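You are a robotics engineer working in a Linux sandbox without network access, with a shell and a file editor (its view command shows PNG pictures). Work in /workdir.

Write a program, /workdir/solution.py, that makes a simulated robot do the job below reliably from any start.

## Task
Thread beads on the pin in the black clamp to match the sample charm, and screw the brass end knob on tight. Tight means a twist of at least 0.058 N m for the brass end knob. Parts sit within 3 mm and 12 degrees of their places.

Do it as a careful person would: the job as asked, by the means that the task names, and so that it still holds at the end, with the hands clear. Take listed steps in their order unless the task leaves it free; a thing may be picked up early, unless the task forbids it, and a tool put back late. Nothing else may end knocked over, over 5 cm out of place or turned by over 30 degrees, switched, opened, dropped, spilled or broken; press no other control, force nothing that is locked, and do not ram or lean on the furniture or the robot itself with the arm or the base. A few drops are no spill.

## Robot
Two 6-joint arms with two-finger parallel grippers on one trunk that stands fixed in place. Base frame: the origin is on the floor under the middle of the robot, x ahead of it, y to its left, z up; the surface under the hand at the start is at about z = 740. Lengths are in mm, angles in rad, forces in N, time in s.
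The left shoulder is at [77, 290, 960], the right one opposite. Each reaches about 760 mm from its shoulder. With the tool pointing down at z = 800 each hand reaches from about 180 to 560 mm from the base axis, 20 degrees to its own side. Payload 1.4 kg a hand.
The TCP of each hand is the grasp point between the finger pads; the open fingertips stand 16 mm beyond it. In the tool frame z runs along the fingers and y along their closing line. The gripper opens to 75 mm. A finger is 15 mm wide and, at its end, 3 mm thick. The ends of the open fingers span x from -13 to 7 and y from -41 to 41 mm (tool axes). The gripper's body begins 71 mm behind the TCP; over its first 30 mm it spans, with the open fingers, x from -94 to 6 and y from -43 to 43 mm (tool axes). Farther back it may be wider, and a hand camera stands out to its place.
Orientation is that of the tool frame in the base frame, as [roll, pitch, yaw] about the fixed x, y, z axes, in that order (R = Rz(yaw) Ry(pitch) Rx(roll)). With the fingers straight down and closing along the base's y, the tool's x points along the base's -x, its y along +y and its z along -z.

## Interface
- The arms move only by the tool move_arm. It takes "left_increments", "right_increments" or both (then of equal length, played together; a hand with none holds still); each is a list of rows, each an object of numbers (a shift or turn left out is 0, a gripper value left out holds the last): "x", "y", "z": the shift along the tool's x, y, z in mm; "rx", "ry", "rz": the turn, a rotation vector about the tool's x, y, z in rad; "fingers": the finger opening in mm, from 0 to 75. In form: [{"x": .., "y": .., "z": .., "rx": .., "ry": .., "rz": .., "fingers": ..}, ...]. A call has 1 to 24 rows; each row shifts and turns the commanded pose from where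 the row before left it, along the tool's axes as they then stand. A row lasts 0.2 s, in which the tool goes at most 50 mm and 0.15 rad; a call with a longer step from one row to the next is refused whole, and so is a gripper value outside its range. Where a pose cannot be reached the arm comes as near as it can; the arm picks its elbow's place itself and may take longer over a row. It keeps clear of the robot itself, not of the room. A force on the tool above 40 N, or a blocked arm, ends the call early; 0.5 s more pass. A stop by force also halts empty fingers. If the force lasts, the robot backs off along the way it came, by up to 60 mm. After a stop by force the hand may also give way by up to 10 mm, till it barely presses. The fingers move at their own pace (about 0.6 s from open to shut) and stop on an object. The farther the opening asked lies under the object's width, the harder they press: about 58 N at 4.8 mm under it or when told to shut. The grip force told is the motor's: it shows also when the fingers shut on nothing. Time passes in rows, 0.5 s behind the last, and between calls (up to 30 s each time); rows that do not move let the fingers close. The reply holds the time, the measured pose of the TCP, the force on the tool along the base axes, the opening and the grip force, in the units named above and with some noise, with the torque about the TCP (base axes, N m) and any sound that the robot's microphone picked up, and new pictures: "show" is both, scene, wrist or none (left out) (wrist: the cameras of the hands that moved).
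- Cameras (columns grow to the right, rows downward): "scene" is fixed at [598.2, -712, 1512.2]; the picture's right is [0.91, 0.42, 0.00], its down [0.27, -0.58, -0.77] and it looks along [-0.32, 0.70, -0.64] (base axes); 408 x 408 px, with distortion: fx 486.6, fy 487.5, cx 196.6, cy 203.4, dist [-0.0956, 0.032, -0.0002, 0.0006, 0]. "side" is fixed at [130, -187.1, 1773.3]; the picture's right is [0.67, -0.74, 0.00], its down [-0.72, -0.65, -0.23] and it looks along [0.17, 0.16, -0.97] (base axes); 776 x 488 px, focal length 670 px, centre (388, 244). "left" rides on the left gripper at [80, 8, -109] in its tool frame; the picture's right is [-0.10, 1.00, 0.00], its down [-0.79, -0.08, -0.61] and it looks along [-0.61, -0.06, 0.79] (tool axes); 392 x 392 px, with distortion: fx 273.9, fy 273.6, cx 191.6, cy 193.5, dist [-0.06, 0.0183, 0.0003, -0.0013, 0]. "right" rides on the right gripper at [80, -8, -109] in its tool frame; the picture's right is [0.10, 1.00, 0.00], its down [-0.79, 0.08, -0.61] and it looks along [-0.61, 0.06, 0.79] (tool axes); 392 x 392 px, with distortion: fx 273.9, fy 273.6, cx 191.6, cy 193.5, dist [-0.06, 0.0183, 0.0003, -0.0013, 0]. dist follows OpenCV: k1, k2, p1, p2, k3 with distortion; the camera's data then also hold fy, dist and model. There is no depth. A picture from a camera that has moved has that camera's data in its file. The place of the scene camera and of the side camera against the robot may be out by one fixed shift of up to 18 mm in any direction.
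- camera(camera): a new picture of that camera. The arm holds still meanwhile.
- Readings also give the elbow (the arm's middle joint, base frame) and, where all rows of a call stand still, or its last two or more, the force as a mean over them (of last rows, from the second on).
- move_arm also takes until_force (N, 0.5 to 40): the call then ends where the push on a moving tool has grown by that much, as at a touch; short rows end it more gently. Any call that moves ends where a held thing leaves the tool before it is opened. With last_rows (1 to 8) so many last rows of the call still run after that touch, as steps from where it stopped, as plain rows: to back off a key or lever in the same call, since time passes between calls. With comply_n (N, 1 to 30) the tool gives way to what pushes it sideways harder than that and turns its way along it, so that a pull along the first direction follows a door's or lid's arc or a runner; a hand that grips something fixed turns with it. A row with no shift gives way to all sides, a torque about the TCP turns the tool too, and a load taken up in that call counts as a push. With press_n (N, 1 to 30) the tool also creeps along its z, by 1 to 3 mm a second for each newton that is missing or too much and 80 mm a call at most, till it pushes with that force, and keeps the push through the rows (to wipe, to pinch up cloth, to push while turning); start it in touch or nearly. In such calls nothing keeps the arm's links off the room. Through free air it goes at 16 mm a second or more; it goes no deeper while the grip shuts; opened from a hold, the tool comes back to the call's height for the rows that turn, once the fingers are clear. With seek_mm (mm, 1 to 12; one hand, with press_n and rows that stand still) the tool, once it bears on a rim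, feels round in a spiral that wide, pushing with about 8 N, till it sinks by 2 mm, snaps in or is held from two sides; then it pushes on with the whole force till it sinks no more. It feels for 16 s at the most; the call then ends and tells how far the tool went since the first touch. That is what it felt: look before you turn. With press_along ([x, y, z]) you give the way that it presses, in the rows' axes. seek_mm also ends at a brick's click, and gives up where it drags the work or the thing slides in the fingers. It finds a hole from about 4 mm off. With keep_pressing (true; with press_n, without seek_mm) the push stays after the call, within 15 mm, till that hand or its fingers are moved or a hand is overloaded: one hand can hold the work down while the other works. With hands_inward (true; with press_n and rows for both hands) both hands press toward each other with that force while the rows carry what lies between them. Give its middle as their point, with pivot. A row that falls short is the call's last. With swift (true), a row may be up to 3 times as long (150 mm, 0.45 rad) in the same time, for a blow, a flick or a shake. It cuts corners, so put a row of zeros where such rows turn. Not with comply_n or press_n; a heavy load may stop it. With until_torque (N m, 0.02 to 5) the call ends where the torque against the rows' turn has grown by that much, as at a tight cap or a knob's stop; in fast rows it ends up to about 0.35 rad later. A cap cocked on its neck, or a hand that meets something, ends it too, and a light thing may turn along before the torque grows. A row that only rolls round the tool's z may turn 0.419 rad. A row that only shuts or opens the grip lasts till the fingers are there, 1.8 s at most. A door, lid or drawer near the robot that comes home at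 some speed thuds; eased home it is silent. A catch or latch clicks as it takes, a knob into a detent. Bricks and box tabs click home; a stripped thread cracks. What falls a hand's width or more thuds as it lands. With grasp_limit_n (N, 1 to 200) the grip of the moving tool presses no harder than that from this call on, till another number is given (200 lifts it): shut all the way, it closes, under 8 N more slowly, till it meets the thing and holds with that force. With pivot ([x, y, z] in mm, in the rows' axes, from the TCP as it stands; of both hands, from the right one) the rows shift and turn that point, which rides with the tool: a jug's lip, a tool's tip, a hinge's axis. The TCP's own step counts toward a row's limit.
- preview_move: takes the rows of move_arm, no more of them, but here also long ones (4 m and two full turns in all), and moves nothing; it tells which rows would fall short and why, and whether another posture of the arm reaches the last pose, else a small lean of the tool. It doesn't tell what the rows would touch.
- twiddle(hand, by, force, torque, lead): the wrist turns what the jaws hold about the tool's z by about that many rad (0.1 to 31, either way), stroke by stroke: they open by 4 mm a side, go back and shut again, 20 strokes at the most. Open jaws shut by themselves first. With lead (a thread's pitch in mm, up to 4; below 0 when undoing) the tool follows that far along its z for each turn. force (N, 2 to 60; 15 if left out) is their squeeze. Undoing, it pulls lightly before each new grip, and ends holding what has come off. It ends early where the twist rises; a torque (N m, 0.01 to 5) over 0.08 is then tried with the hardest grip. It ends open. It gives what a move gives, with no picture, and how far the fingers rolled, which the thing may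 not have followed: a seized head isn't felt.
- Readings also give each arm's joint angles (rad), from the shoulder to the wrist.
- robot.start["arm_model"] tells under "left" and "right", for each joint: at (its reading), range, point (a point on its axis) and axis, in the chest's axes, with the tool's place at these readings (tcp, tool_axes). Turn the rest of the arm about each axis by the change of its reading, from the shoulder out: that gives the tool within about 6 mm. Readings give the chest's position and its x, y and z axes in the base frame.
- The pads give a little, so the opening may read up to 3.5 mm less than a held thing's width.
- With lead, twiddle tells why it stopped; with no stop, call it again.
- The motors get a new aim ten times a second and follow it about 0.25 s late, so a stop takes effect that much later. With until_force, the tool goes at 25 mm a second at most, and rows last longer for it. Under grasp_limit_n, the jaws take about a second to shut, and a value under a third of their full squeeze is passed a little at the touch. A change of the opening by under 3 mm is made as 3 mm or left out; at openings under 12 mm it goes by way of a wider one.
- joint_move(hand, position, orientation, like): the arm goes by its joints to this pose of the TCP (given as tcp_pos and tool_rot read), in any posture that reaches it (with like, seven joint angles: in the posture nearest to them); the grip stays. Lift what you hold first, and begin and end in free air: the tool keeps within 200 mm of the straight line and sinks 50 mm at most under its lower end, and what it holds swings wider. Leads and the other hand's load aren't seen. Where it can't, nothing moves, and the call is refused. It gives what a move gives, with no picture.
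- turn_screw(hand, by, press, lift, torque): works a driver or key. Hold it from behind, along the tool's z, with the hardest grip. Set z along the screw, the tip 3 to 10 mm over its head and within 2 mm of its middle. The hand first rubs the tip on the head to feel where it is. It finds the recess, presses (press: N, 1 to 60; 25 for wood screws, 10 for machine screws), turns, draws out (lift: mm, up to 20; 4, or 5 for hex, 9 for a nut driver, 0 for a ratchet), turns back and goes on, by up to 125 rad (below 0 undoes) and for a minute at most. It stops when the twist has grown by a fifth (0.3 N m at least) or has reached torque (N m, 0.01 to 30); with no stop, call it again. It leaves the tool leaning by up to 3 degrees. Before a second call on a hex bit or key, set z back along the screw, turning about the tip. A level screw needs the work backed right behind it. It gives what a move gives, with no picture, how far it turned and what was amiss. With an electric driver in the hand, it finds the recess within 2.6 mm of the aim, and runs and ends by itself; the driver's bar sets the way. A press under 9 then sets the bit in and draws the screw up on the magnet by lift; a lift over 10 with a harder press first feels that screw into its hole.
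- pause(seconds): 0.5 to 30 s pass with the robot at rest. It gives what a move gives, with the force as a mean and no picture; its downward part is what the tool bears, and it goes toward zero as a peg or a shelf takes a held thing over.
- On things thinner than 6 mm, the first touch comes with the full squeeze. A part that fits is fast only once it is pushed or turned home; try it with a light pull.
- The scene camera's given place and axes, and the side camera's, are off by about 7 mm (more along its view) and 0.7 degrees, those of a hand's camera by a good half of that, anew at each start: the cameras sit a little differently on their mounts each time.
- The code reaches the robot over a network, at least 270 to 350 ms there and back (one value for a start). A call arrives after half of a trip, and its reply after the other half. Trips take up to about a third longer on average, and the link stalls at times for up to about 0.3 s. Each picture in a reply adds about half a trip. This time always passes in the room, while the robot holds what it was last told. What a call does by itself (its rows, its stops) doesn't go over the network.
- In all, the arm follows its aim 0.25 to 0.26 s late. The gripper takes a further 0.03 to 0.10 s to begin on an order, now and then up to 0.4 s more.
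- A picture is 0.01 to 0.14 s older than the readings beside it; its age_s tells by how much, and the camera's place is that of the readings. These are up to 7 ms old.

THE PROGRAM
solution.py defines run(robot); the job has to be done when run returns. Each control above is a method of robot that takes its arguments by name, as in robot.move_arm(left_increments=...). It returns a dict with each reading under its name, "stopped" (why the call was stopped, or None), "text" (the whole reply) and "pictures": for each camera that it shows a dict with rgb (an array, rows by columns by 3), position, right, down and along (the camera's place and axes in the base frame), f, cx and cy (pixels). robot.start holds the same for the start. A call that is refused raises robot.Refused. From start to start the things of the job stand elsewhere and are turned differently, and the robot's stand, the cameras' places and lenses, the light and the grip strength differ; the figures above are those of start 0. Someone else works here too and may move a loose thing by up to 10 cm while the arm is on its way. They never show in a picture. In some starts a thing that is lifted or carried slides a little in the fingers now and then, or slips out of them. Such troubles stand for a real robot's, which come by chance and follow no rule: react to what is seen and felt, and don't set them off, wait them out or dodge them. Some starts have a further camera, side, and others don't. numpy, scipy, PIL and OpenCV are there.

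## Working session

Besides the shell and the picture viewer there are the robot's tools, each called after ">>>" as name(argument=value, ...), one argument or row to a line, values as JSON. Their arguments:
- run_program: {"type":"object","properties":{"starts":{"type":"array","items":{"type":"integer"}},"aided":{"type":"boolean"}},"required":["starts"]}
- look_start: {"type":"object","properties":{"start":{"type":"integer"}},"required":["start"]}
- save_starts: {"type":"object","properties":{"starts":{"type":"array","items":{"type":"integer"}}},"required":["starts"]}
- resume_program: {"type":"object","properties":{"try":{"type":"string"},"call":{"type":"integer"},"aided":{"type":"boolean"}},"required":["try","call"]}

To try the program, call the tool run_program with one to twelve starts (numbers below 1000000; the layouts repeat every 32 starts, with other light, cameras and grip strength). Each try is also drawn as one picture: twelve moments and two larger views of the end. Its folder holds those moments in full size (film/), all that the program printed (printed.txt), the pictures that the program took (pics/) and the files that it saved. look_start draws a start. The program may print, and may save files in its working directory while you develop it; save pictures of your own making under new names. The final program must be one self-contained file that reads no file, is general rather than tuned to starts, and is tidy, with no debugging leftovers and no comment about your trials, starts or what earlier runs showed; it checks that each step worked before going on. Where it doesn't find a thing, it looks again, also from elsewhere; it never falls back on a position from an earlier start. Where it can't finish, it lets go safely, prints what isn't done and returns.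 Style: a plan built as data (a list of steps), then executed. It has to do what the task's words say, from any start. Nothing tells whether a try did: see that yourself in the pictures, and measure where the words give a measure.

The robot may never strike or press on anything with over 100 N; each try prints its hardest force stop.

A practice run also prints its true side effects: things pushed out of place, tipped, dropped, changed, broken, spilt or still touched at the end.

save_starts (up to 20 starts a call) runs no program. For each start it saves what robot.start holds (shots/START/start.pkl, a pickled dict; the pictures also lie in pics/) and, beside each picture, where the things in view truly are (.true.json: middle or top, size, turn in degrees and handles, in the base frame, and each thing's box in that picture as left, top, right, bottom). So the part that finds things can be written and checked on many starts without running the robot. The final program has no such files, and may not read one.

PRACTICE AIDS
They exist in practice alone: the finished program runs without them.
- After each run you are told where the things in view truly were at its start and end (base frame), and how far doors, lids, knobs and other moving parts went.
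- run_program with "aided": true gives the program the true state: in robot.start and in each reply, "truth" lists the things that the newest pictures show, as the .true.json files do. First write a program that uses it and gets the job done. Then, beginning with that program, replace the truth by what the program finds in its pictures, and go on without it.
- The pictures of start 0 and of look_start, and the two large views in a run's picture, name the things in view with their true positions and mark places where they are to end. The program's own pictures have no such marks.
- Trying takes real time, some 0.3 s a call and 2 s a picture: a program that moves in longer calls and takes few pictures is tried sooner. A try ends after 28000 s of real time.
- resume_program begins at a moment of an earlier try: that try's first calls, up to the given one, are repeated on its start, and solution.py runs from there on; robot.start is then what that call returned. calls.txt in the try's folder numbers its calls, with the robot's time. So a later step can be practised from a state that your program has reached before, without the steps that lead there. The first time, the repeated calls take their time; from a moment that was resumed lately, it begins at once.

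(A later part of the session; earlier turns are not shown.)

>>> run_program(
  starts=[115,116,118,123,124,125,126,96],
)

```text
start 115: the program ran to its end; ended at 1793 s after 1036 calls; force stops 0; side effects: none; picture: runs/029_start115/film.png
truly, at the start (base frame, mm): red round bead middle [553.0, 201.0, 749.0], turned 35.0 degrees; cream cube bead middle [415.0, 141.0, 748.0], turned 72.0 degrees; teal barrel bead middle [367.0, 158.0, 751.0], turned -154.0 degrees; yellow round bead middle [629.0, 251.0, 749.0], turned -34.0 degrees; blue cube bead middle [407.0, 384.0, 748.0], turned -160.0 degrees; cream round bead middle [507.0, 51.0, 749.0], turned -156.0 degrees; brass end knob middle [452.0, 186.0, 748.0], turned -116.0 degrees; bearing cap middle [545.0, -342.0, 754.0], turned -90.0 degrees; bearing cap middle [545.0, -387.0, 754.0], turned -90.0 degrees; short bearing block middle [545.0, -432.0, 766.0], turned -90.0 degrees; short bearing block middle [545.0, -477.0, 766.0], turned -90.0 degrees; tall bearing block middle [545.0, -522.0, 771.0], turned -90.0 degrees; dark bead board middle [485.0, -45.0, 747.0], turned -90.0 degrees; wide parts board middle [625.0, -455.0, 748.0], turned -90.0 degrees; blue barrel bead middle [485.0, -21.0, 759.0], turned -90.0 degrees; red cube bead middle [437.0, 261.0, 756.0], turned -90.0 degrees
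truly, at the end (base frame, mm): red round bead middle [515.0, 120.0, 791.0], turned -42.0 degrees; cream cube bead middle [515.0, 120.0, 809.0], turned 29.0 degrees; teal barrel bead middle [514.0, 120.0, 828.0], turned 176.0 degrees; yellow round bead middle [514.0, 120.0, 848.0], turned -84.0 degrees; blue cube bead middle [514.0, 120.0, 866.0], turned 118.0 degrees; cream round bead middle [514.0, 120.0, 883.0], turned 92.0 degrees; brass end knob middle [514.0, 120.0, 901.0], turned -4.0 degrees; red cube bead middle [437.0, 261.0, 756.0], turned -90.0 degrees; teal round bead middle [485.0, 261.0, 757.0], turned -90.0 degrees; pale bead board middle [485.0, 285.0, 747.0], turned -90.0 degrees; short bearing block middle [545.0, -432.0, 766.0], turned -90.0 degrees; bearing cap middle [545.0, -387.0, 754.0], turned -90.0 degrees; bearing cap middle [545.0, -342.0, 754.0], turned -90.0 degrees; short bearing block middle [545.0, -477.0, 766.0], turned -90.0 degrees; tall bearing block middle [545.0, -522.0, 771.0], turned -90.0 degrees; tall bearing block middle [545.0, -567.0, 771.0], turned -90.0 degrees
The charm matches the sample and its knob is tight.

start 116: the program ran to its end; ended at 3058 s after 1852 calls; force stops 0; side effects: none; picture: runs/029_start116/film.png
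truly, at the start (base frame, mm): red round bead middle [555.0, -9.0, 749.0], turned 166.0 degrees; cream cube bead middle [281.0, 122.0, 748.0], turned -85.0 degrees; teal barrel bead middle [335.0, 134.0, 751.0], turned 2.0 degrees; yellow round bead middle [239.0, 222.0, 749.0], turned 168.0 degrees; blue cube bead middle [361.0, 23.0, 748.0], turned 4.0 degrees; cream round bead middle [603.0, -107.0, 749.0], turned -56.0 degrees; brass end knob middle [439.0, -210.0, 748.0], turned -148.0 degrees; red cube bead middle [337.0, 211.0, 756.0], turned -90.0 degrees; charm pin middle [415.0, 70.0, 826.0], turned -90.0 degrees; teal round bead middle [385.0, 211.0, 757.0], turned -90.0 degrees; blue barrel bead middle [385.0, -71.0, 759.0], turned -90.0 degrees; dark bead board middle [385.0, -95.0, 747.0], turned -90.0 degrees; pale bead board middle [385.0, 235.0, 747.0], turned -90.0 degrees; sample charm middle [530.0, 146.0, 825.0], turned -95.0 degrees; bearing cap middle [445.0, -392.0, 754.0], turned -90.0 degrees; bearing cap middle [445.0, -437.0, 754.0], turned -90.0 degrees
truly, at the end (base frame, mm): red round bead middle [415.0, 70.0, 791.0], turned -159.0 degrees; cream cube bead middle [416.0, 70.0, 809.0], turned -63.0 degrees; teal barrel bead middle [415.0, 70.0, 828.0], turned 5.0 degrees; yellow round bead middle [415.0, 69.0, 848.0], turned 138.0 degrees; blue cube bead middle [414.0, 70.0, 866.0], turned 23.0 degrees; cream round bead middle [414.0, 69.0, 883.0], turned 3.0 degrees; brass end knob middle [415.0, 70.0, 901.0], turned 146.0 degrees; bearing cap middle [445.0, -392.0, 754.0], turned -90.0 degrees; red cube bead middle [337.0, 211.0, 756.0], turned -90.0 degrees; bearing cap middle [445.0, -437.0, 754.0], turned -90.0 degrees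; short bearing block middle [445.0, -482.0, 766.0], turned -90.0 degrees; pale bead board middle [385.0, 235.0, 747.0], turned -90.0 degrees; teal round bead middle [385.0, 211.0, 757.0], turned -90.0 degrees; short bearing block middle [445.0, -527.0, 766.0], turned -90.0 degrees; tall bearing block middle [445.0, -572.0, 771.0], turned -90.0 degrees; tall bearing block middle [445.0, -617.0, 771.0], turned -90.0 degrees
Trouble at the step 'thread the gold round bead': the pin does not go into the hole.
The charm matches the sample and its knob is tight.

start 118: the program ran to its end; ended at 1905 s after 1092 calls; force stops 0; side effects: none; picture: runs/029_start118/film.png
truly, at the start (base frame, mm): red round bead middle [481.0, -28.0, 749.0], turned -31.0 degrees; cream cube bead middle [547.0, 278.0, 748.0], turned 155.0 degrees; teal barrel bead middle [563.0, -129.0, 751.0], turned 5.0 degrees; yellow round bead middle [339.0, 276.0, 749.0], turned 79.0 degrees; blue cube bead middle [229.0, 141.0, 748.0], turned 11.0 degrees; cream round bead middle [259.0, -237.0, 749.0], turned -112.0 degrees; brass end knob middle [455.0, 161.0, 748.0], turned 103.0 degrees; charm pin middle [365.0, 20.0, 826.0], turned -90.0 degrees; blue barrel bead middle [335.0, -121.0, 759.0], turned -90.0 degrees; red cube bead middle [287.0, 161.0, 756.0], turned -90.0 degrees; teal round bead middle [335.0, 161.0, 757.0], turned -90.0 degrees; dark bead board middle [335.0, -145.0, 747.0], turned -90.0 degrees; pale bead board middle [335.0, 185.0, 747.0], turned -90.0 degrees; sample charm middle [483.0, 93.0, 825.0], turned -57.0 degrees
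truly, at the end (base frame, mm): red round bead middle [365.0, 20.0, 791.0], turned -45.0 degrees; cream cube bead middle [364.0, 21.0, 809.0], turned 110.0 degrees; teal barrel bead middle [364.0, 20.0, 828.0], turned 115.0 degrees; yellow round bead middle [364.0, 20.0, 848.0], turned 9.0 degrees; blue cube bead middle [364.0, 20.0, 866.0], turned 19.0 degrees; cream round bead middle [364.0, 20.0, 883.0], turned -94.0 degrees; brass end knob middle [364.0, 20.0, 901.0], turned -129.0 degrees; bearing cap middle [395.0, -442.0, 754.0], turned -90.0 degrees; bearing cap middle [395.0, -487.0, 754.0], turned -90.0 degrees; short bearing block middle [395.0, -532.0, 766.0], turned -90.0 degrees; short bearing block middle [395.0, -577.0, 766.0], turned -90.0 degrees; pale bead board middle [335.0, 185.0, 747.0], turned -90.0 degrees; red cube bead middle [287.0, 161.0, 756.0], turned -90.0 degrees; teal round bead middle [335.0, 161.0, 757.0], turned -90.0 degrees; tall bearing block middle [395.0, -622.0, 771.0], turned -90.0 degrees; wide parts board middle [475.0, -555.0, 748.0], turned -90.0 degrees
Trouble at the step 'thread the teal barrel bead': the teal part is no longer where it was.
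Trouble at the step 'thread the teal barrel bead': the teal part has been moved, and may have rolled over.
Trouble at the step 'thread the teal barrel bead': the teal part has been moved, and may have rolled over.
Trouble at the step 'thread the teal barrel bead': the teal part has been moved, and may have rolled over.
The charm matches the sample and its knob is tight.

start 123: the program ran to its end; ended at 1965 s after 1132 calls; force stops 0; side effects: none; picture: runs/029_start123/film.png
truly, at the start (base frame, mm): red round bead middle [352.0, -262.0, 757.0], turned -34.0 degrees; cream cube bead middle [321.0, -7.0, 748.0], turned 93.0 degrees; teal barrel bead middle [369.0, 53.0, 751.0], turned -20.0 degrees; yellow round bead middle [266.0, 106.0, 749.0], turned -45.0 degrees; blue cube bead middle [374.0, 228.0, 756.0], turned -61.0 degrees; cream round bead middle [293.0, -70.0, 749.0], turned -131.0 degrees; brass end knob middle [482.0, 16.0, 748.0], turned 97.0 degrees; charm pin middle [415.0, -30.0, 826.0], turned -90.0 degrees; blue barrel bead middle [383.0, -189.0, 759.0], turned -82.0 degrees; red cube bead middle [335.0, 167.0, 756.0], turned -105.0 degrees; teal round bead middle [381.0, 155.0, 757.0], turned -105.0 degrees; dark bead board middle [386.0, -213.0, 747.0], turned -82.0 degrees; pale bead board middle [387.0, 178.0, 747.0], turned -105.0 degrees; sample charm middle [579.0, 6.0, 825.0], turned -85.0 degrees
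truly, at the end (base frame, mm): red round bead middle [415.0, -31.0, 791.0], turned -57.0 degrees; cream cube bead middle [414.0, -30.0, 809.0], turned 91.0 degrees; teal barrel bead middle [415.0, -30.0, 828.0], turned -28.0 degrees; yellow round bead middle [414.0, -30.0, 848.0], turned -72.0 degrees; blue cube bead middle [414.0, -29.0, 866.0], turned 132.0 degrees; cream round bead middle [414.0, -29.0, 883.0], turned 91.0 degrees; brass end knob middle [415.0, -30.0, 901.0], turned -68.0 degrees; bearing cap middle [445.0, -492.0, 754.0], turned -90.0 degrees; red cube bead middle [335.0, 167.0, 756.0], turned -105.0 degrees; blue barrel bead middle [384.0, -187.0, 759.0], turned -82.0 degrees; dark bead board middle [388.0, -210.0, 747.0], turned -82.0 degrees; bearing cap middle [445.0, -537.0, 754.0], turned -90.0 degrees; pale bead board middle [387.0, 178.0, 747.0], turned -105.0 degrees; teal round bead middle [381.0, 155.0, 757.0], turned -105.0 degrees; short bearing block middle [445.0, -582.0, 766.0], turned -90.0 degrees; short bearing block middle [445.0, -627.0, 766.0], turned -90.0 degrees
The charm matches the sample and its knob is tight.

start 124: the program ran to its end; ended at 1817 s after 1037 calls; force stops 0; side effects: none; picture: runs/029_start124/film.png
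truly, at the start (base frame, mm): red round bead middle [303.0, -41.0, 749.0], turned -61.0 degrees; cream cube bead middle [566.0, -53.0, 748.0], turned 27.0 degrees; teal barrel bead middle [359.0, -93.0, 751.0], turned 161.0 degrees; yellow round bead middle [518.0, -159.0, 749.0], turned -27.0 degrees; blue cube bead middle [417.0, 207.0, 756.0], turned 162.0 degrees; cream round bead middle [410.0, -116.0, 749.0], turned -172.0 degrees; brass end knob middle [272.0, -251.0, 748.0], turned -100.0 degrees; blue barrel bead middle [385.0, -171.0, 759.0], turned -90.0 degrees; dark bead board middle [385.0, -195.0, 747.0], turned -90.0 degrees; charm pin middle [415.0, -30.0, 826.0], turned -90.0 degrees; red cube bead middle [353.0, 160.0, 756.0], turned -105.0 degrees; teal round bead middle [400.0, 148.0, 757.0], turned -105.0 degrees; pale bead board middle [406.0, 171.0, 747.0], turned -105.0 degrees; sample charm middle [548.0, 21.0, 825.0], turned -94.0 degrees; bearing cap middle [445.0, -492.0, 754.0], turned -90.0 degrees
truly, at the end (base frame, mm): red round bead middle [415.0, -30.0, 791.0], turned -45.0 degrees; cream cube bead middle [414.0, -29.0, 809.0], turned 63.0 degrees; teal barrel bead middle [415.0, -30.0, 828.0], turned 145.0 degrees; yellow round bead middle [414.0, -30.0, 848.0], turned 16.0 degrees; blue cube bead middle [415.0, -29.0, 866.0], turned 152.0 degrees; cream round bead middle [415.0, -30.0, 883.0], turned -111.0 degrees; brass end knob middle [415.0, -30.0, 901.0], turned 125.0 degrees; bearing cap middle [445.0, -492.0, 754.0], turned -90.0 degrees; dark bead board middle [385.0, -195.0, 747.0], turned -90.0 degrees; blue barrel bead middle [385.0, -171.0, 759.0], turned -90.0 degrees; bearing cap middle [445.0, -537.0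, 754.0], turned -90.0 degrees; red cube bead middle [354.0, 161.0, 756.0], turned -105.0 degrees; short bearing block middle [445.0, -582.0, 766.0], turned -90.0 degrees; pale bead board middle [406.0, 172.0, 747.0], turned -105.0 degrees; teal round bead middle [400.0, 148.0, 757.0], turned -105.0 degrees; short bearing block middle [445.0, -627.0, 766.0], turned -90.0 degrees
The charm matches the sample and its knob is tight.

start 125: the program ran to its end; ended at 1846 s after 1045 calls; force stops 0; side effects: none; picture: runs/029_start125/film.png
truly, at the start (base frame, mm): red round bead middle [368.0, -134.0, 749.0], turned -11.0 degrees; cream cube bead middle [291.0, -64.0, 748.0], turned -60.0 degrees; teal barrel bead middle [506.0, -77.0, 751.0], turned -30.0 degrees; yellow round bead middle [263.0, 82.0, 749.0], turned -122.0 degrees; blue cube bead middle [452.0, 189.0, 748.0], turned -131.0 degrees; cream round bead middle [485.0, -148.0, 749.0], turned -129.0 degrees; brass end knob middle [360.0, -31.0, 748.0], turned -30.0 degrees; charm pin middle [415.0, -80.0, 826.0], turned -90.0 degrees; red cube bead middle [337.0, 61.0, 756.0], turned -90.0 degrees; blue barrel bead middle [385.0, -221.0, 759.0], turned -90.0 degrees; teal round bead middle [385.0, 61.0, 757.0], turned -90.0 degrees; pale bead board middle [385.0, 85.0, 747.0], turned -90.0 degrees; dark bead board middle [385.0, -245.0, 747.0], turned -90.0 degrees; sample charm middle [573.0, -62.0, 825.0], turned -110.0 degrees
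truly, at the end (base frame, mm): red round bead middle [415.0, -79.0, 791.0], turned 4.0 degrees; cream cube bead middle [414.0, -79.0, 809.0], turned -81.0 degrees; teal barrel bead middle [415.0, -80.0, 828.0], turned -24.0 degrees; yellow round bead middle [414.0, -80.0, 848.0], turned -163.0 degrees; blue cube bead middle [414.0, -79.0, 866.0], turned -172.0 degrees; cream round bead middle [414.0, -80.0, 883.0], turned -103.0 degrees; brass end knob middle [415.0, -80.0, 901.0], turned -151.0 degrees; blue barrel bead middle [385.0, -221.0, 759.0], turned -90.0 degrees; dark bead board middle [385.0, -245.0, 747.0], turned -90.0 degrees; bearing cap middle [445.0, -542.0, 754.0], turned -90.0 degrees; bearing cap middle [445.0, -587.0, 754.0], turned -90.0 degrees; short bearing block middle [445.0, -632.0, 766.0], turned -90.0 degrees; charm pin middle [415.0, -80.0, 826.0], turned -91.0 degrees; red cube bead middle [337.0, 61.0, 756.0], turned -90.0 degrees; pale bead board middle [385.0, 85.0, 747.0], turned -90.0 degrees; short bearing block middle [445.0, -677.0, 766.0], turned -90.0 degrees
The charm matches the sample and its knob is tight.

start 126: the program ran to its end; ended at 2296 s after 1346 calls; force stops 0; side effects: none; picture: runs/029_start126/film.png
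truly, at the start (base frame, mm): red round bead middle [370.0, -306.0, 749.0], turned -55.0 degrees; cream cube bead middle [475.0, -4.0, 748.0], turned -22.0 degrees; teal barrel bead middle [627.0, 73.0, 751.0], turned 136.0 degrees; yellow round bead middle [557.0, -5.0, 749.0], turned 165.0 degrees; blue cube bead middle [337.0, 59.0, 748.0], turned -50.0 degrees; cream round bead middle [456.0, -124.0, 749.0], turned 135.0 degrees; brass end knob middle [370.0, -120.0, 748.0], turned 98.0 degrees; red cube bead middle [437.0, 61.0, 756.0], turned -90.0 degrees; blue barrel bead middle [485.0, -221.0, 759.0], turned -90.0 degrees; charm pin middle [515.0, -80.0, 826.0], turned -90.0 degrees; dark bead board middle [485.0, -245.0, 747.0], turned -90.0 degrees; teal round bead middle [485.0, 61.0, 757.0], turned -90.0 degrees; pale bead board middle [485.0, 85.0, 747.0], turned -90.0 degrees; sample charm middle [622.0, -47.0, 825.0], turned -81.0 degrees
truly, at the end (base frame, mm): red round bead middle [514.0, -79.0, 791.0], turned -8.0 degrees; cream cube bead middle [515.0, -81.0, 809.0], turned -41.0 degrees; teal barrel bead middle [515.0, -80.0, 828.0], turned 103.0 degrees; yellow round bead middle [515.0, -79.0, 848.0], turned -128.0 degrees; blue cube bead middle [514.0, -79.0, 866.0], turned -33.0 degrees; cream round bead middle [514.0, -80.0, 883.0], turned 176.0 degrees; brass end knob middle [515.0, -80.0, 901.0], turned -42.0 degrees; blue barrel bead middle [485.0, -221.0, 759.0], turned -90.0 degrees; dark bead board middle [485.0, -245.0, 747.0], turned -90.0 degrees; bearing cap middle [545.0, -542.0, 754.0], turned -90.0 degrees; bearing cap middle [545.0, -587.0, 754.0], turned -90.0 degrees; charm pin middle [515.0, -80.0, 826.0], turned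 -91.0 degrees; red cube bead middle [437.0, 61.0, 756.0], turned -90.0 degrees
The charm matches the sample and its knob is tight.

start 96: the program ran to its end; ended at 1827 s after 1032 calls; force stops 0; side effects: none; picture: runs/029_start96/film.png
truly, at the start (base frame, mm): red round bead middle [217.0, 83.0, 749.0], turned -153.0 degrees; cream cube bead middle [498.0, -46.0, 748.0], turned 33.0 degrees; teal barrel bead middle [538.0, -77.0, 751.0], turned -58.0 degrees; yellow round bead middle [575.0, 93.0, 749.0], turned 38.0 degrees; blue cube bead middle [305.0, 41.0, 748.0], turned -146.0 degrees; cream round bead middle [180.0, -127.0, 749.0], turned 121.0 degrees; brass end knob middle [435.0, 25.0, 748.0], turned -98.0 degrees; red cube bead middle [287.0, 161.0, 756.0], turned -90.0 degrees; teal round bead middle [335.0, 161.0, 757.0], turned -90.0 degrees; pale bead board middle [335.0, 185.0, 747.0], turned -90.0 degrees; charm pin middle [365.0, 20.0, 826.0], turned -90.0 degrees; short bearing block middle [395.0, -532.0, 766.0], turned -90.0 degrees; bearing cap middle [395.0, -442.0, 754.0], turned -90.0 degrees; bearing cap middle [395.0, -487.0, 754.0], turned -90.0 degrees; short bearing block middle [395.0, -577.0, 766.0], turned -90.0 degrees; tall bearing block middle [395.0, -622.0, 771.0], turned -90.0 degrees
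truly, at the end (base frame, mm): red round bead middle [365.0, 21.0, 791.0], turned 163.0 degrees; cream cube bead middle [365.0, 21.0, 809.0], turned 23.0 degrees; teal barrel bead middle [364.0, 20.0, 828.0], turned -18.0 degrees; yellow round bead middle [364.0, 20.0, 848.0], turned 54.0 degrees; blue cube bead middle [364.0, 21.0, 866.0], turned -162.0 degrees; cream round bead middle [364.0, 21.0, 883.0], turned -151.0 degrees; brass end knob middle [365.0, 20.0, 901.0], turned 92.0 degrees; bearing cap middle [395.0, -442.0, 754.0], turned -90.0 degrees; bearing cap middle [395.0, -487.0, 754.0], turned -90.0 degrees; short bearing block middle [395.0, -532.0, 766.0], turned -90.0 degrees; short bearing block middle [395.0, -577.0, 766.0], turned -90.0 degrees; pale bead board middle [335.0, 185.0, 747.0], turned -90.0 degrees; red cube bead middle [287.0, 161.0, 756.0], turned -90.0 degrees; teal round bead middle [335.0, 161.0, 757.0], turned -90.0 degrees; tall bearing block middle [395.0, -622.0, 771.0], turned -90.0 degrees; dark bead board middle [335.0, -145.0, 747.0], turned -90.0 degrees
The charm matches the sample and its knob is tight.
```

```bash
cd /workdir; ls runs/029_start118 runs/029_start118/film; head -c 900 runs/029_start118/calls.txt; echo; tail -n 5 runs/029_start118/calls.txt | cut -c1-300; cat runs/029_start118/printed.txt; ls runs/029_start118/pics | wc -l;  cat runs/029_start118/pics/$(ls runs/029_start118/pics | grep json | sed -n 60p) | head -c 700
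```

```text
runs/029_start118:
calls.txt
film
film.png
pics
printed.txt
solution.py

runs/029_start118/film:
00_0s.png
01_47s.png
02_102s.png
03_190s.png
04_292s.png
05_451s.png
06_661s.png
07_817s.png
08_1007s.png
09_1307s.png
10_1609s.png
11_1905s.png
1 0.9 s joint_move
2 1.9 s joint_move
3 5.2 s move_arm
4 8.1 s move_arm
5 8.4 s camera
6 11.6 s move_arm
7 11.9 s camera
8 14.3 s move_arm
9 14.6 s camera
10 17.8 s move_arm
11 18.1 s camera
12 20.7 s move_arm
13 21.1 s camera
14 23.5 s move_arm
15 23.8 s camera
16 26.7 s move_arm
17 27.0 s camera
18 29.3 s move_arm
19 29.7 s camera
20 32.4 s move_arm
21 32.7 s camera
22 34.7 s move_arm
23 35.0 s camera
24 37.3 s move_arm
25 37.7 s camera
26 40.0 s move_arm
27 40.3 s camera
28 43.3 s move_arm
29 43.6 s camera
30 47.0 s move_arm
31 50.5 s move_arm
32 50.8 s camera
33 53.9 s move_arm
34 54.3 s camera
35 56.7 s move_arm
36 57.1 s camera
37 60.4 s move_arm
38 60.7 s camera
39 63.3 s move_arm
40 63.7 s camera
41 66.2 s move_arm
42 66.5 s camera
43 70.2 s move_arm
44 70.5 s camera
45 72.7 s move_arm
46 73.1 s camera
47 75.8 s move_arm
48 76.1 s camera
49 78.2 s move_arm
50 78.6 s camera
51 80.
1088 1895.5 s move_arm
1089 1895.9 s camera
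1090 1898.4 s move_arm
1091 1898.7 s camera
1092 1904.7 s move_arm
Trouble at the step 'thread the teal barrel bead': the teal part is no longer where it was.
Trouble at the step 'thread the teal barrel bead': the teal part has been moved, and may have rolled over.
Trouble at the step 'thread the teal barrel bead': the teal part has been moved, and may have rolled over.
Trouble at the step 'thread the teal barrel bead': the teal part has been moved, and may have rolled over.
The charm matches the sample and its knob is tight.
510
{"position": [417.1, 109.0, 997.8], "right": [0.8413, -0.5373, 0.0585], "down": [-0.3711, -0.4956, 0.7854], "along": [-0.393, -0.6825, -0.6163], "f": 273.9, "cx": 191.6, "cy": 193.5, "fy": 273.6, "dist": [-0.06, 0.0183, 0.0003, -0.0013, 0], "model": "radial", "age_s": 0.027}
```

View /workdir/runs/029_start118/film.png

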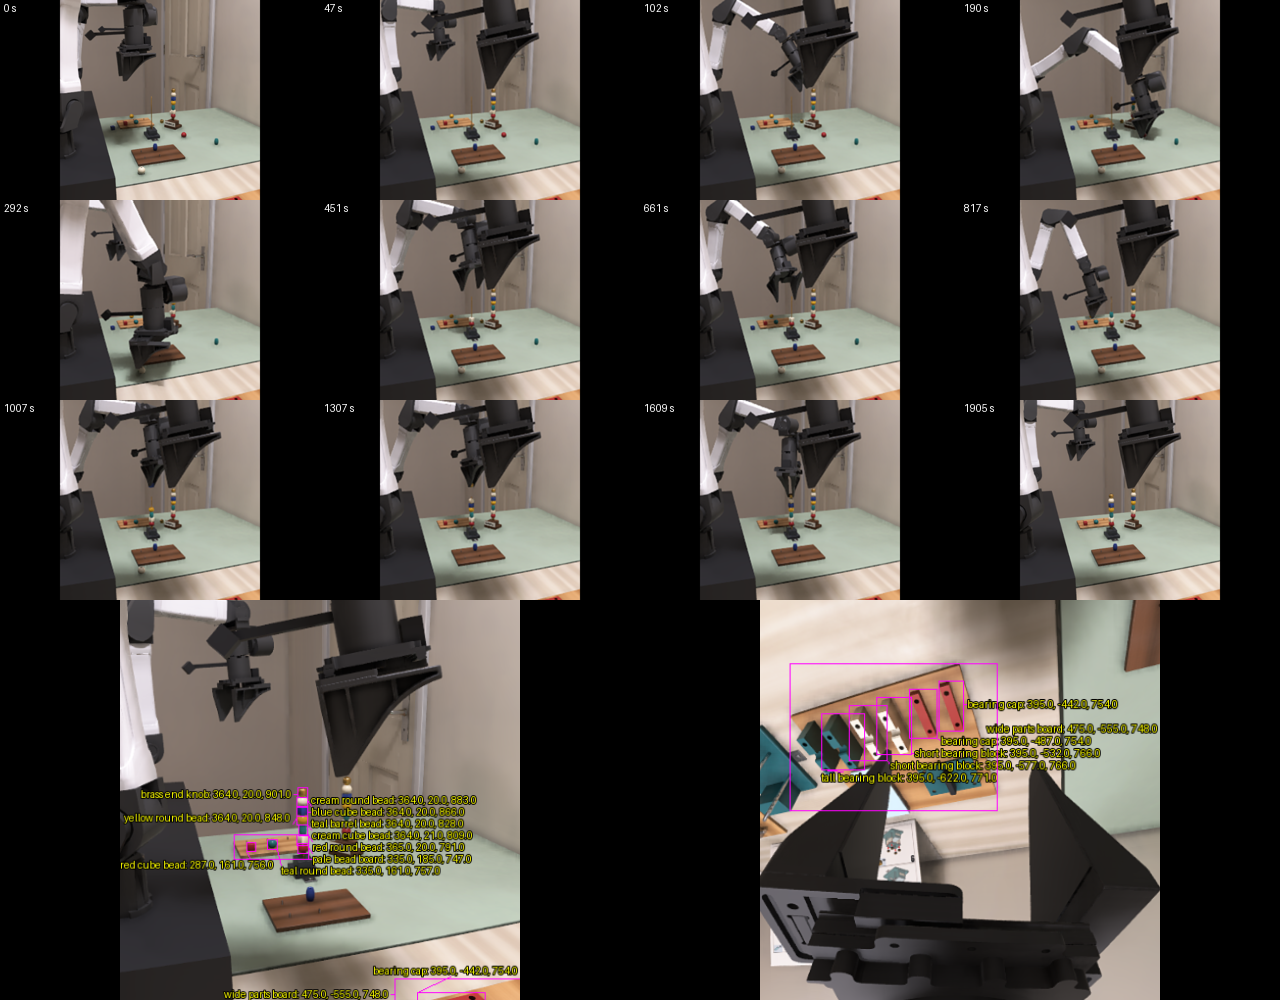

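```bash
cd /workdir; cp solution.py /tmp/solution_029.py; cp /tmp/solution_full.py solution.py; cat solution.py
```

```text
import sys; sys.path.insert(0,'/workdir/dev'); import full
def run(robot): full.run_logged(robot)
```

>>> run_program(
  starts=[116,118,133,154,145,152],
  aided=true,
)

```text
start 116: the program ran to its end; ended at 2358 s after 1427 calls; force stops 0; side effects: none; picture: runs/030_start116/film.png
truly, at the start (base frame, mm): red round bead middle [555.0, -9.0, 749.0], turned 166.0 degrees; cream cube bead middle [281.0, 122.0, 748.0], turned -85.0 degrees; teal barrel bead middle [335.0, 134.0, 751.0], turned 2.0 degrees; yellow round bead middle [239.0, 222.0, 749.0], turned 168.0 degrees; blue cube bead middle [361.0, 23.0, 748.0], turned 4.0 degrees; cream round bead middle [603.0, -107.0, 749.0], turned -56.0 degrees; brass end knob middle [439.0, -210.0, 748.0], turned -148.0 degrees; red cube bead middle [337.0, 211.0, 756.0], turned -90.0 degrees; charm pin middle [415.0, 70.0, 826.0], turned -90.0 degrees; teal round bead middle [385.0, 211.0, 757.0], turned -90.0 degrees; blue barrel bead middle [385.0, -71.0, 759.0], turned -90.0 degrees; dark bead board middle [385.0, -95.0, 747.0], turned -90.0 degrees; pale bead board middle [385.0, 235.0, 747.0], turned -90.0 degrees; sample charm middle [530.0, 146.0, 825.0], turned -95.0 degrees; bearing cap middle [445.0, -392.0, 754.0], turned -90.0 degrees; bearing cap middle [445.0, -437.0, 754.0], turned -90.0 degrees
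truly, at the end (base frame, mm): red round bead middle [416.0, 70.0, 791.0], turned -155.0 degrees; cream cube bead middle [415.0, 70.0, 809.0], turned -62.0 degrees; teal barrel bead middle [416.0, 70.0, 828.0], turned 3.0 degrees; yellow round bead middle [415.0, 70.0, 848.0], turned 138.0 degrees; blue cube bead middle [414.0, 70.0, 866.0], turned 24.0 degrees; cream round bead middle [415.0, 71.0, 883.0], turned 1.0 degrees; brass end knob middle [415.0, 70.0, 901.0], turned 147.0 degrees; bearing cap middle [445.0, -392.0, 754.0], turned -90.0 degrees; red cube bead middle [337.0, 211.0, 756.0], turned -90.0 degrees; bearing cap middle [445.0, -437.0, 754.0], turned -90.0 degrees; short bearing block middle [445.0, -482.0, 766.0], turned -90.0 degrees; pale bead board middle [385.0, 235.0, 747.0], turned -90.0 degrees; teal round bead middle [385.0, 211.0, 757.0], turned -90.0 degrees; short bearing block middle [445.0, -527.0, 766.0], turned -90.0 degrees; tall bearing block middle [445.0, -572.0, 771.0], turned -90.0 degrees; tall bearing block middle [445.0, -617.0, 771.0], turned -90.0 degrees
Trouble at the step 'thread the gold round bead': the pin does not go into the hole.
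undone [] t=2358 cpu=72

start 118: the program ran to its end; ended at 1820 s after 1039 calls; force stops 0; side effects: none; picture: runs/030_start118/film.png
truly, at the start (base frame, mm): red round bead middle [481.0, -28.0, 749.0], turned -31.0 degrees; cream cube bead middle [547.0, 278.0, 748.0], turned 155.0 degrees; teal barrel bead middle [563.0, -129.0, 751.0], turned 5.0 degrees; yellow round bead middle [339.0, 276.0, 749.0], turned 79.0 degrees; blue cube bead middle [229.0, 141.0, 748.0], turned 11.0 degrees; cream round bead middle [259.0, -237.0, 749.0], turned -112.0 degrees; brass end knob middle [455.0, 161.0, 748.0], turned 103.0 degrees; charm pin middle [365.0, 20.0, 826.0], turned -90.0 degrees; blue barrel bead middle [335.0, -121.0, 759.0], turned -90.0 degrees; red cube bead middle [287.0, 161.0, 756.0], turned -90.0 degrees; teal round bead middle [335.0, 161.0, 757.0], turned -90.0 degrees; dark bead board middle [335.0, -145.0, 747.0], turned -90.0 degrees; pale bead board middle [335.0, 185.0, 747.0], turned -90.0 degrees; sample charm middle [483.0, 93.0, 825.0], turned -57.0 degrees
truly, at the end (base frame, mm): red round bead middle [365.0, 20.0, 791.0], turned -45.0 degrees; cream cube bead middle [364.0, 20.0, 809.0], turned 110.0 degrees; teal barrel bead middle [365.0, 19.0, 828.0], turned 110.0 degrees; yellow round bead middle [365.0, 20.0, 848.0], turned 9.0 degrees; blue cube bead middle [364.0, 20.0, 866.0], turned 18.0 degrees; cream round bead middle [365.0, 20.0, 883.0], turned -98.0 degrees; brass end knob middle [365.0, 20.0, 901.0], turned -44.0 degrees; bearing cap middle [395.0, -442.0, 754.0], turned -90.0 degrees; bearing cap middle [395.0, -487.0, 754.0], turned -90.0 degrees; short bearing block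 middle [395.0, -532.0, 766.0], turned -90.0 degrees; short bearing block middle [395.0, -577.0, 766.0], turned -90.0 degrees; pale bead board middle [335.0, 185.0, 747.0], turned -90.0 degrees; red cube bead middle [287.0, 161.0, 756.0], turned -90.0 degrees; teal round bead middle [335.0, 161.0, 757.0], turned -90.0 degrees; tall bearing block middle [395.0, -622.0, 771.0], turned -90.0 degrees; dark bead board middle [335.0, -145.0, 747.0], turned -90.0 degrees
Trouble at the step 'thread the teal barrel bead': the teal part is no longer where it was.
Trouble at the step 'thread the teal barrel bead': the teal part has been moved, and may have rolled over.
Trouble at the step 'thread the teal barrel bead': the teal part has been moved, and may have rolled over.
Trouble at the step 'thread the teal barrel bead': the teal part has been moved, and may have rolled over.
undone [] t=1820 cpu=73

start 133: the program ran to its end; ended at 2241 s after 1367 calls; force stops 0; side effects: none; picture: runs/030_start133/film.png
truly, at the start (base frame, mm): red round bead middle [426.0, -288.0, 749.0], turned 34.0 degrees; cream cube bead middle [358.0, 232.0, 748.0], turned 158.0 degrees; teal barrel bead middle [330.0, 69.0, 751.0], turned -116.0 degrees; yellow round bead middle [656.0, 197.0, 749.0], turned 40.0 degrees; blue cube bead middle [443.0, -43.0, 748.0], turned -141.0 degrees; cream round bead middle [694.0, -245.0, 749.0], turned 148.0 degrees; brass end knob middle [429.0, -98.0, 748.0], turned 10.0 degrees; red cube bead middle [437.0, 111.0, 756.0], turned -90.0 degrees; teal round bead middle [485.0, 111.0, 757.0], turned -90.0 degrees; blue barrel bead middle [498.0, -168.0, 759.0], turned -86.0 degrees; charm pin middle [515.0, -30.0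, 826.0], turned -90.0 degrees; pale bead board middle [485.0, 135.0, 747.0], turned -90.0 degrees; dark bead board middle [500.0, -192.0, 747.0], turned -86.0 degrees
truly, at the end (base frame, mm): red round bead middle [515.0, -30.0, 791.0], turned 65.0 degrees; cream cube bead middle [514.0, -29.0, 809.0], turned 154.0 degrees; teal barrel bead middle [515.0, -30.0, 828.0], turned -106.0 degrees; yellow round bead middle [515.0, -29.0, 848.0], turned -21.0 degrees; blue cube bead middle [514.0, -30.0, 866.0], turned -121.0 degrees; cream round bead middle [515.0, -31.0, 883.0], turned -144.0 degrees; brass end knob middle [515.0, -30.0, 901.0], turned -125.0 degrees; bearing cap middle [545.0, -492.0, 754.0], turned -90.0 degrees; dark bead board middle [500.0, -192.0, 747.0], turned -86.0 degrees; blue barrel bead middle [498.0, -168.0, 759.0], turned -86.0 degrees; red cube bead middle [437.0, 111.0, 756.0], turned -90.0 degrees; bearing cap middle [545.0, -537.0, 754.0], turned -90.0 degrees; pale bead board middle [485.0, 135.0, 747.0], turned -90.0 degrees; short bearing block middle [545.0, -582.0, 766.0], turned -90.0 degrees; teal round bead middle [485.0, 111.0, 757.0], turned -90.0 degrees
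undone [] t=2241 cpu=76

start 154: the program ran to its end; ended at 1884 s after 1057 calls; force stops 0; side effects: none; picture: runs/030_start154/film.png
truly, at the start (base frame, mm): red round bead middle [377.0, 58.0, 749.0], turned 76.0 degrees; cream cube bead middle [576.0, 49.0, 748.0], turned 131.0 degrees; teal barrel bead middle [373.0, -79.0, 751.0], turned -116.0 degrees; yellow round bead middle [399.0, 108.0, 749.0], turned -89.0 degrees; blue cube bead middle [307.0, 60.0, 748.0], turned 33.0 degrees; cream round bead middle [359.0, -30.0, 749.0], turned -78.0 degrees; brass end knob middle [602.0, -85.0, 748.0], turned 110.0 degrees; blue barrel bead middle [485.0, -86.0, 759.0], turned -97.0 degrees; dark bead board middle [482.0, -110.0, 747.0], turned -97.0 degrees; charm pin middle [465.0, 70.0, 826.0], turned -90.0 degrees; red cube bead middle [387.0, 211.0, 756.0], turned -90.0 degrees; bearing cap middle [495.0, -392.0, 754.0], turned -90.0 degrees; pale bead board middle [435.0, 235.0, 747.0], turned -90.0 degrees; teal round bead middle [435.0, 211.0, 757.0], turned -90.0 degrees; bearing cap middle [495.0, -437.0, 754.0], turned -90.0 degrees
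truly, at the end (base frame, mm): red round bead middle [464.0, 70.0, 791.0], turned 49.0 degrees; cream cube bead middle [464.0, 69.0, 809.0], turned 118.0 degrees; teal barrel bead middle [464.0, 70.0, 828.0], turned -132.0 degrees; yellow round bead middle [464.0, 70.0, 848.0], turned -132.0 degrees; blue cube bead middle [464.0, 70.0, 866.0], turned 24.0 degrees; cream round bead middle [464.0, 70.0, 883.0], turned -77.0 degrees; brass end knob middle [464.0, 70.0, 901.0], turned 51.0 degrees; red cube bead middle [387.0, 211.0, 756.0], turned -90.0 degrees; bearing cap middle [495.0, -392.0, 754.0], turned -90.0 degrees; pale bead board middle [435.0, 235.0, 747.0], turned -90.0 degrees; teal round bead middle [435.0, 211.0, 757.0], turned -90.0 degrees; bearing cap middle [495.0, -437.0, 754.0], turned -90.0 degrees; short bearing block middle [495.0, -482.0, 766.0], turned -90.0 degrees; short bearing block middle [495.0, -527.0, 766.0], turned -90.0 degrees; tall bearing block middle [495.0, -572.0, 771.0], turned -90.0 degrees; tall bearing block middle [495.0, -617.0, 771.0], turned -90.0 degrees
undone [] t=1884 cpu=79

start 145: the program ran to its end; ended at 1249 s after 708 calls; force stops 0; side effects: none; picture: runs/030_start145/film.png
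truly, at the start (base frame, mm): red round bead middle [662.0, -75.0, 749.0], turned -8.0 degrees; cream cube bead middle [421.0, -29.0, 748.0], turned -34.0 degrees; teal barrel bead middle [527.0, -277.0, 751.0], turned 59.0 degrees; yellow round bead middle [455.0, 21.0, 749.0], turned 78.0 degrees; blue cube bead middle [509.0, 223.0, 748.0], turned -121.0 degrees; cream round bead middle [624.0, -24.0, 749.0], turned -137.0 degrees; brass end knob middle [395.0, -237.0, 748.0], turned -46.0 degrees; blue barrel bead middle [535.0, -171.0, 759.0], turned -90.0 degrees; dark bead board middle [535.0, -195.0, 747.0], turned -90.0 degrees; red cube bead middle [487.0, 111.0, 756.0], turned -90.0 degrees; charm pin middle [565.0, -30.0, 826.0], turned -90.0 degrees; teal round bead middle [535.0, 111.0, 757.0], turned -90.0 degrees; pale bead board middle [535.0, 135.0, 747.0], turned -90.0 degrees
truly, at the end (base frame, mm): red round bead middle [565.0, -29.0, 791.0], turned 29.0 degrees; cream cube bead middle [565.0, -31.0, 809.0], turned -35.0 degrees; teal barrel bead middle [566.0, -30.0, 828.0], turned 108.0 degrees; yellow round bead middle [564.0, -30.0, 848.0], turned 92.0 degrees; blue cube bead middle [564.0, -30.0, 866.0], turned -141.0 degrees; cream round bead middle [624.0, -24.0, 749.0], turned -137.0 degrees; brass end knob middle [395.0, -237.0, 748.0], turned -46.0 degrees; dark bead board middle [535.0, -195.0, 747.0], turned -90.0 degrees; blue barrel bead middle [535.0, -171.0, 759.0], turned -90.0 degrees; bearing cap middle [595.0, -492.0, 754.0], turned -90.0 degrees; red cube bead middle [487.0, 111.0, 756.0], turned -90.0 degrees; bearing cap middle [595.0, -537.0, 754.0], turned -90.0 degrees
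Trouble at the step 'thread the red round bead': the red part is no longer where it was.
Trouble at the step 'thread the cream round bead': neither hand can take the cream part where it lies.
Trouble at the step 'thread the cream round bead': neither hand can take the cream part where it lies.
Trouble at the step 'thread the cream round bead': neither hand can take the cream part where it lies.
Trouble at the step 'thread the cream round bead': neither hand can take the cream part where it lies.
Trouble at the step 'thread the cream round bead': neither hand can take the cream part where it lies.
Trouble at the step 'thread the cream round bead': neither hand can take the cream part where it lies.
undone ['thread the cream round bead', 'screw the end knob on tight', 'compare the charm with the sample', 'take the hands clear'] t=1249 cpu=72

start 152: the program ran to its end; ended at 1936 s after 1092 calls; force stops 0; side effects: none; picture: runs/030_start152/film.png
truly, at the start (base frame, mm): red round bead middle [313.0, -35.0, 749.0], turned -106.0 degrees; cream cube bead middle [332.0, 259.0, 748.0], turned 162.0 degrees; teal barrel bead middle [386.0, -64.0, 751.0], turned -29.0 degrees; yellow round bead middle [457.0, 278.0, 749.0], turned -44.0 degrees; blue cube bead middle [204.0, 183.0, 748.0], turned 74.0 degrees; cream round bead middle [183.0, 98.0, 749.0], turned -171.0 degrees; brass end knob middle [479.0, -46.0, 748.0], turned -90.0 degrees; blue barrel bead middle [335.0, -121.0, 759.0], turned -90.0 degrees; red cube bead middle [287.0, 161.0, 756.0], turned -90.0 degrees; teal round bead middle [335.0, 161.0, 757.0], turned -90.0 degrees; dark bead board middle [335.0, -145.0, 747.0], turned -90.0 degrees; charm pin middle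 [365.0, 20.0, 826.0], turned -90.0 degrees; pale bead board middle [335.0, 185.0, 747.0], turned -90.0 degrees; sample charm middle [477.0, 172.0, 825.0], turned -110.0 degrees; bearing cap middle [395.0, -442.0, 754.0], turned -90.0 degrees; bearing cap middle [395.0, -487.0, 754.0], turned -90.0 degrees
truly, at the end (base frame, mm): red round bead middle [366.0, 20.0, 791.0], turned -118.0 degrees; cream cube bead middle [364.0, 20.0, 809.0], turned 158.0 degrees; teal barrel bead middle [364.0, 20.0, 828.0], turned -57.0 degrees; yellow round bead middle [364.0, 21.0, 848.0], turned -113.0 degrees; blue cube bead middle [365.0, 20.0, 866.0], turned -25.0 degrees; cream round bead middle [365.0, 20.0, 883.0], turned -148.0 degrees; brass end knob middle [365.0, 20.0, 901.0], turned 139.0 degrees; bearing cap middle [395.0, -442.0, 754.0], turned -90.0 degrees; bearing cap middle [395.0, -487.0, 754.0], turned -90.0 degrees; short bearing block middle [395.0, -532.0, 766.0], turned -90.0 degrees; pale bead board middle [335.0, 185.0, 747.0], turned -90.0 degrees; red cube bead middle [287.0, 161.0, 756.0], turned -90.0 degrees; teal round bead middle [335.0, 161.0, 757.0], turned -90.0 degrees; short bearing block middle [395.0, -577.0, 766.0], turned -90.0 degrees; tall bearing block middle [395.0, -622.0, 771.0], turned -90.0 degrees; sample charm middle [477.0, 172.0, 825.0], turned -110.0 degrees
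undone [] t=1936 cpu=102
```

```bash
cd /workdir; cp /tmp/solution_029.py solution.py; grep -n "^==\|TROUBLE\|identify\|berth\|^world" runs/030_start145/say.txt | cut -c1-250 | head -60
```

```text
1:== get_ready  t=0 pic=0
2:== survey  t=2 pic=0
3:== read_sample  t=88 pic=26
5:world [564. -29.] [727.  53.] ([565.0, -30.0, 826.0], -90.0, 0) ([727.0, 52.0, 825.0], -71.0, 0) 2 [(np.str_('teal'), array([533., 112.])), (np.str_('gold'), array([455.,  22.])), (np.str_('red'), array([486., 113.])), (np.str_('cream'), array([623
6:== make_way  t=107 pic=30
7:== inspect cream t=107 pic=30
8:identify left cream round [623.37 -23.06 747.33] tilt 0 clear 0.65 [0.53 0.46 0.99]
9:== thread red round t=120 pic=33
10:== inspect red t=120 pic=33
11:identify right red round [660.98 -74.69 748.78] tilt 0 clear 1.03 [0.16 0.33 0.36]
12:== pick red round right [20. 40.] open 35 cost 1.1 t=138 pic=36 [660.98 -74.69 748.78] ('red round bead', [662.0, -75.0, 749.0], -8.0, 0)
13:TROUBLE thread the red round bead the red part is no longer where it was
14:== recover  t=145 pic=37
15:== thread red round t=159 pic=37
17:== inspect red t=168 pic=39
18:== inspect red t=178 pic=42
19:identify left red cube [485.9  111.53 755.  ] tilt 0 clear 0.91 [0.41 0.21 0.28]
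20:== inspect red t=225 pic=53
21:identify right red round [ 602.   -106.8   747.91] tilt 0 clear 1.06 [0.57 0.04 0.68]
22:== pick red round right [ 5. 40.] open 35 cost 0.6 t=236 pic=56 [ 602.   -106.8   747.91] ('red round bead', [602.0, -108.0, 749.0], -9.0, 0)
36:== set_on_pin   t=315 pic=64
55:== thread cream cube t=416 pic=73
56:== inspect cream t=416 pic=73
57:identify right cream cube [421.21 -29.06 749.79] tilt 0 clear 0.89 [1.24 0.93 0.39]
58:== pick cream cube right [56. 40.] open 30 cost 1.1 t=428 pic=76 [421.21 -29.06 749.79] ('cream cube bead', [421.0, -29.0, 748.0], -34.0, 0)
68:== set_on_pin   t=473 pic=82
102:== thread teal barrel t=586 pic=99
103:== inspect teal t=586 pic=99
104:identify right teal barrel [ 527.6  -275.44  751.36] tilt 0 clear 0.98 [0.32 0.09 0.23]
105:== pick teal barrel right [10. 40.] open 29 cost 0.0 t=598 pic=102 [ 527.6  -275.44  751.36] ('teal barrel bead', [527.0, -277.0, 751.0], 59.0, 0)
115:== set_on_pin   t=654 pic=108
133:== thread gold round t=716 pic=117
134:== inspect gold t=716 pic=117
135:identify right gold round [455.73  20.25 750.66] tilt 0 clear 1.08 [0.68 1.17 1.  ]
136:== pick gold round right [40. 40.] open 35 cost 0.3 t=730 pic=120 [455.73  20.25 750.66] ('yellow round bead', [455.0, 21.0, 749.0], 78.0, 0)
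148:== set_on_pin   t=790 pic=127
174:== thread blue cube t=900 pic=140
175:== inspect blue t=900 pic=140
176:identify left blue cube [507.51 223.33 747.61] tilt 0 clear 0.86 [0.07 0.28 0.23]
177:== pick blue cube left [329.  44.] open 30 cost 1.3 t=916 pic=143 [507.51 223.33 747.61] ('blue cube bead', [509.0, 223.0, 748.0], -121.0, 0)
189:== set_on_pin   t=986 pic=150
203:== thread cream round t=1061 pic=157
204:== inspect cream t=1061 pic=157
205:identify left cream round [623.67 -23.74 747.54] tilt 0 clear 0.62 [0.86 0.74 0.1 ]
206:TROUBLE thread the cream round bead neither hand can take the cream part where it lies
207:== recover  t=1072 pic=160
208:== thread cream round t=1085 pic=160
210:== inspect cream t=1093 pic=162
211:identify right cream round [623.15 -24.   748.57] tilt 0 clear 0.70 [0.31 1.2  1.18]
212:TROUBLE thread the cream round bead neither hand can take the cream part where it lies
213:== recover  t=1108 pic=165
214:== thread cream round t=1120 pic=165
216:== inspect cream t=1128 pic=167
217:identify right cream round [624.23 -22.48 747.33] tilt 0 clear 0.66 [0.63 0.34 0.61]
218:TROUBLE thread the cream round bead neither hand can take the cream part where it lies
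219:== recover  t=1139 pic=170
220:== thread cream round t=1151 pic=170
222:== inspect cream t=1159 pic=172
223:identify right cream round [623.93 -24.27 748.34] tilt 0 clear 0.74 [0.46 1.02 0.84]
224:TROUBLE thread the cream round bead neither hand can take the cream part where it lies
```

```bash
cd /workdir; sed -n '/== thread teal/,/== set_on_pin/p' runs/030_start118/say.txt | cut -c1-200 | grep -v threaded | head -50
```

```text
== thread teal barrel t=391 pic=68
== inspect teal t=391 pic=68
identify right teal barrel [ 566.37 -132.08  748.69] tilt 0 clear 1.02 [16.24  5.18 11.41]
identify right teal barrel [ 576.96 -127.69  747.51] tilt 0 clear 1.03 [2.26 1.81]
== pick teal barrel right [20. 28.] open 29 cost 0.0 t=408 pic=71 [ 576.96 -127.69  747.51] ('teal barrel bead', [563.0, -129.0, 751.0], 5.0, 0)
TROUBLE thread the teal barrel bead the teal part is no longer where it was
== recover  t=416 pic=72
== thread teal barrel t=431 pic=72
== inspect teal t=438 pic=74
identify right teal barrel [ 567.18 -131.71  748.55] tilt 0 clear 1.00 [11.44  6.43  4.87]
identify right teal barrel [ 572.63 -130.64  750.37] tilt 0 clear 1.01 [1.09 1.17]
== pick teal barrel right [-20.  28.] open 29 cost 0.6 t=455 pic=77 [ 572.63 -130.64  750.37] ('teal barrel bead', [563.0, -129.0, 751.0], 5.0, 0)
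 sight [-8.46  1.44 -1.22] fill 0.60 clear [1.03 1.02]
TROUBLE thread the teal barrel bead the teal part has been moved, and may have rolled over
== recover  t=464 pic=78
== thread teal barrel t=478 pic=78
== inspect teal t=487 pic=80
identify right teal barrel [ 561.53 -131.14  750.48] tilt 0 clear 1.03 [15.2   5.49  9.8 ]
identify right teal barrel [ 571.56 -129.52  749.67] tilt 0 clear 1.01 [1.82 1.66]
== pick teal barrel right [60. 28.] open 29 cost 0.7 t=504 pic=83 [ 571.56 -129.52  749.67] ('teal barrel bead', [563.0, -129.0, 751.0], 5.0, 0)
 sight [7.6  3.8  1.25] fill 0.63 clear [1.04 1.04]
TROUBLE thread the teal barrel bead the teal part has been moved, and may have rolled over
== recover  t=511 pic=84
== thread teal barrel t=526 pic=84
== inspect teal t=533 pic=86
identify right teal barrel [ 573.83 -129.31  747.86] tilt 0 clear 1.05 [2.17 2.51 4.16]
== pick teal barrel left [-40.  44.] open 29 cost 1.1 t=550 pic=89 [ 573.83 -129.31  747.86] ('teal barrel bead', [563.0, -129.0, 751.0], 5.0, 0)
 sight [-9.13 -1.85 -1.4 ] fill 0.62 clear [1.   0.23]
TROUBLE thread the teal barrel bead the teal part has been moved, and may have rolled over
== recover  t=568 pic=90
== thread teal barrel t=589 pic=90
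== inspect teal t=596 pic=92
identify right teal barrel [ 570.91 -129.72  748.15] tilt 0 clear 1.05 [1.36 1.07 0.88]
== pick teal barrel right [-40.  40.] open 29 cost 2.0 t=612 pic=95 [ 570.91 -129.72  748.15] ('teal barrel bead', [563.0, -129.0, 751.0], 5.0, 0)
 sight [-6.01  1.39 -1.25] fill 0.64 clear [1.07 1.06]
 sight [-1.58 -0.23 -0.29] fill 0.66 clear [1.03 1.03]
 sight [0.58 0.15 0.11] fill 0.60 clear [1.03 1.03]
 touch -0.2 [ 1.12 -0.73 -2.85] [-5.08, -1.79, 5.27]
 sight [ 0.04 -1.29  0.56] fill 0.46 clear [0.96 0.96]
 sight [ 0.35  0.68 -1.39] fill 0.49 clear [0.96 0.96]
 at [ 0.59  0.36 -0.26]
 width 14.0 26.0
 hold [ 1.87  0.   10.09] [-0.26  0.17 -0.18] fault 0.08 0.09
== set_on_pin   t=649 pic=101
```

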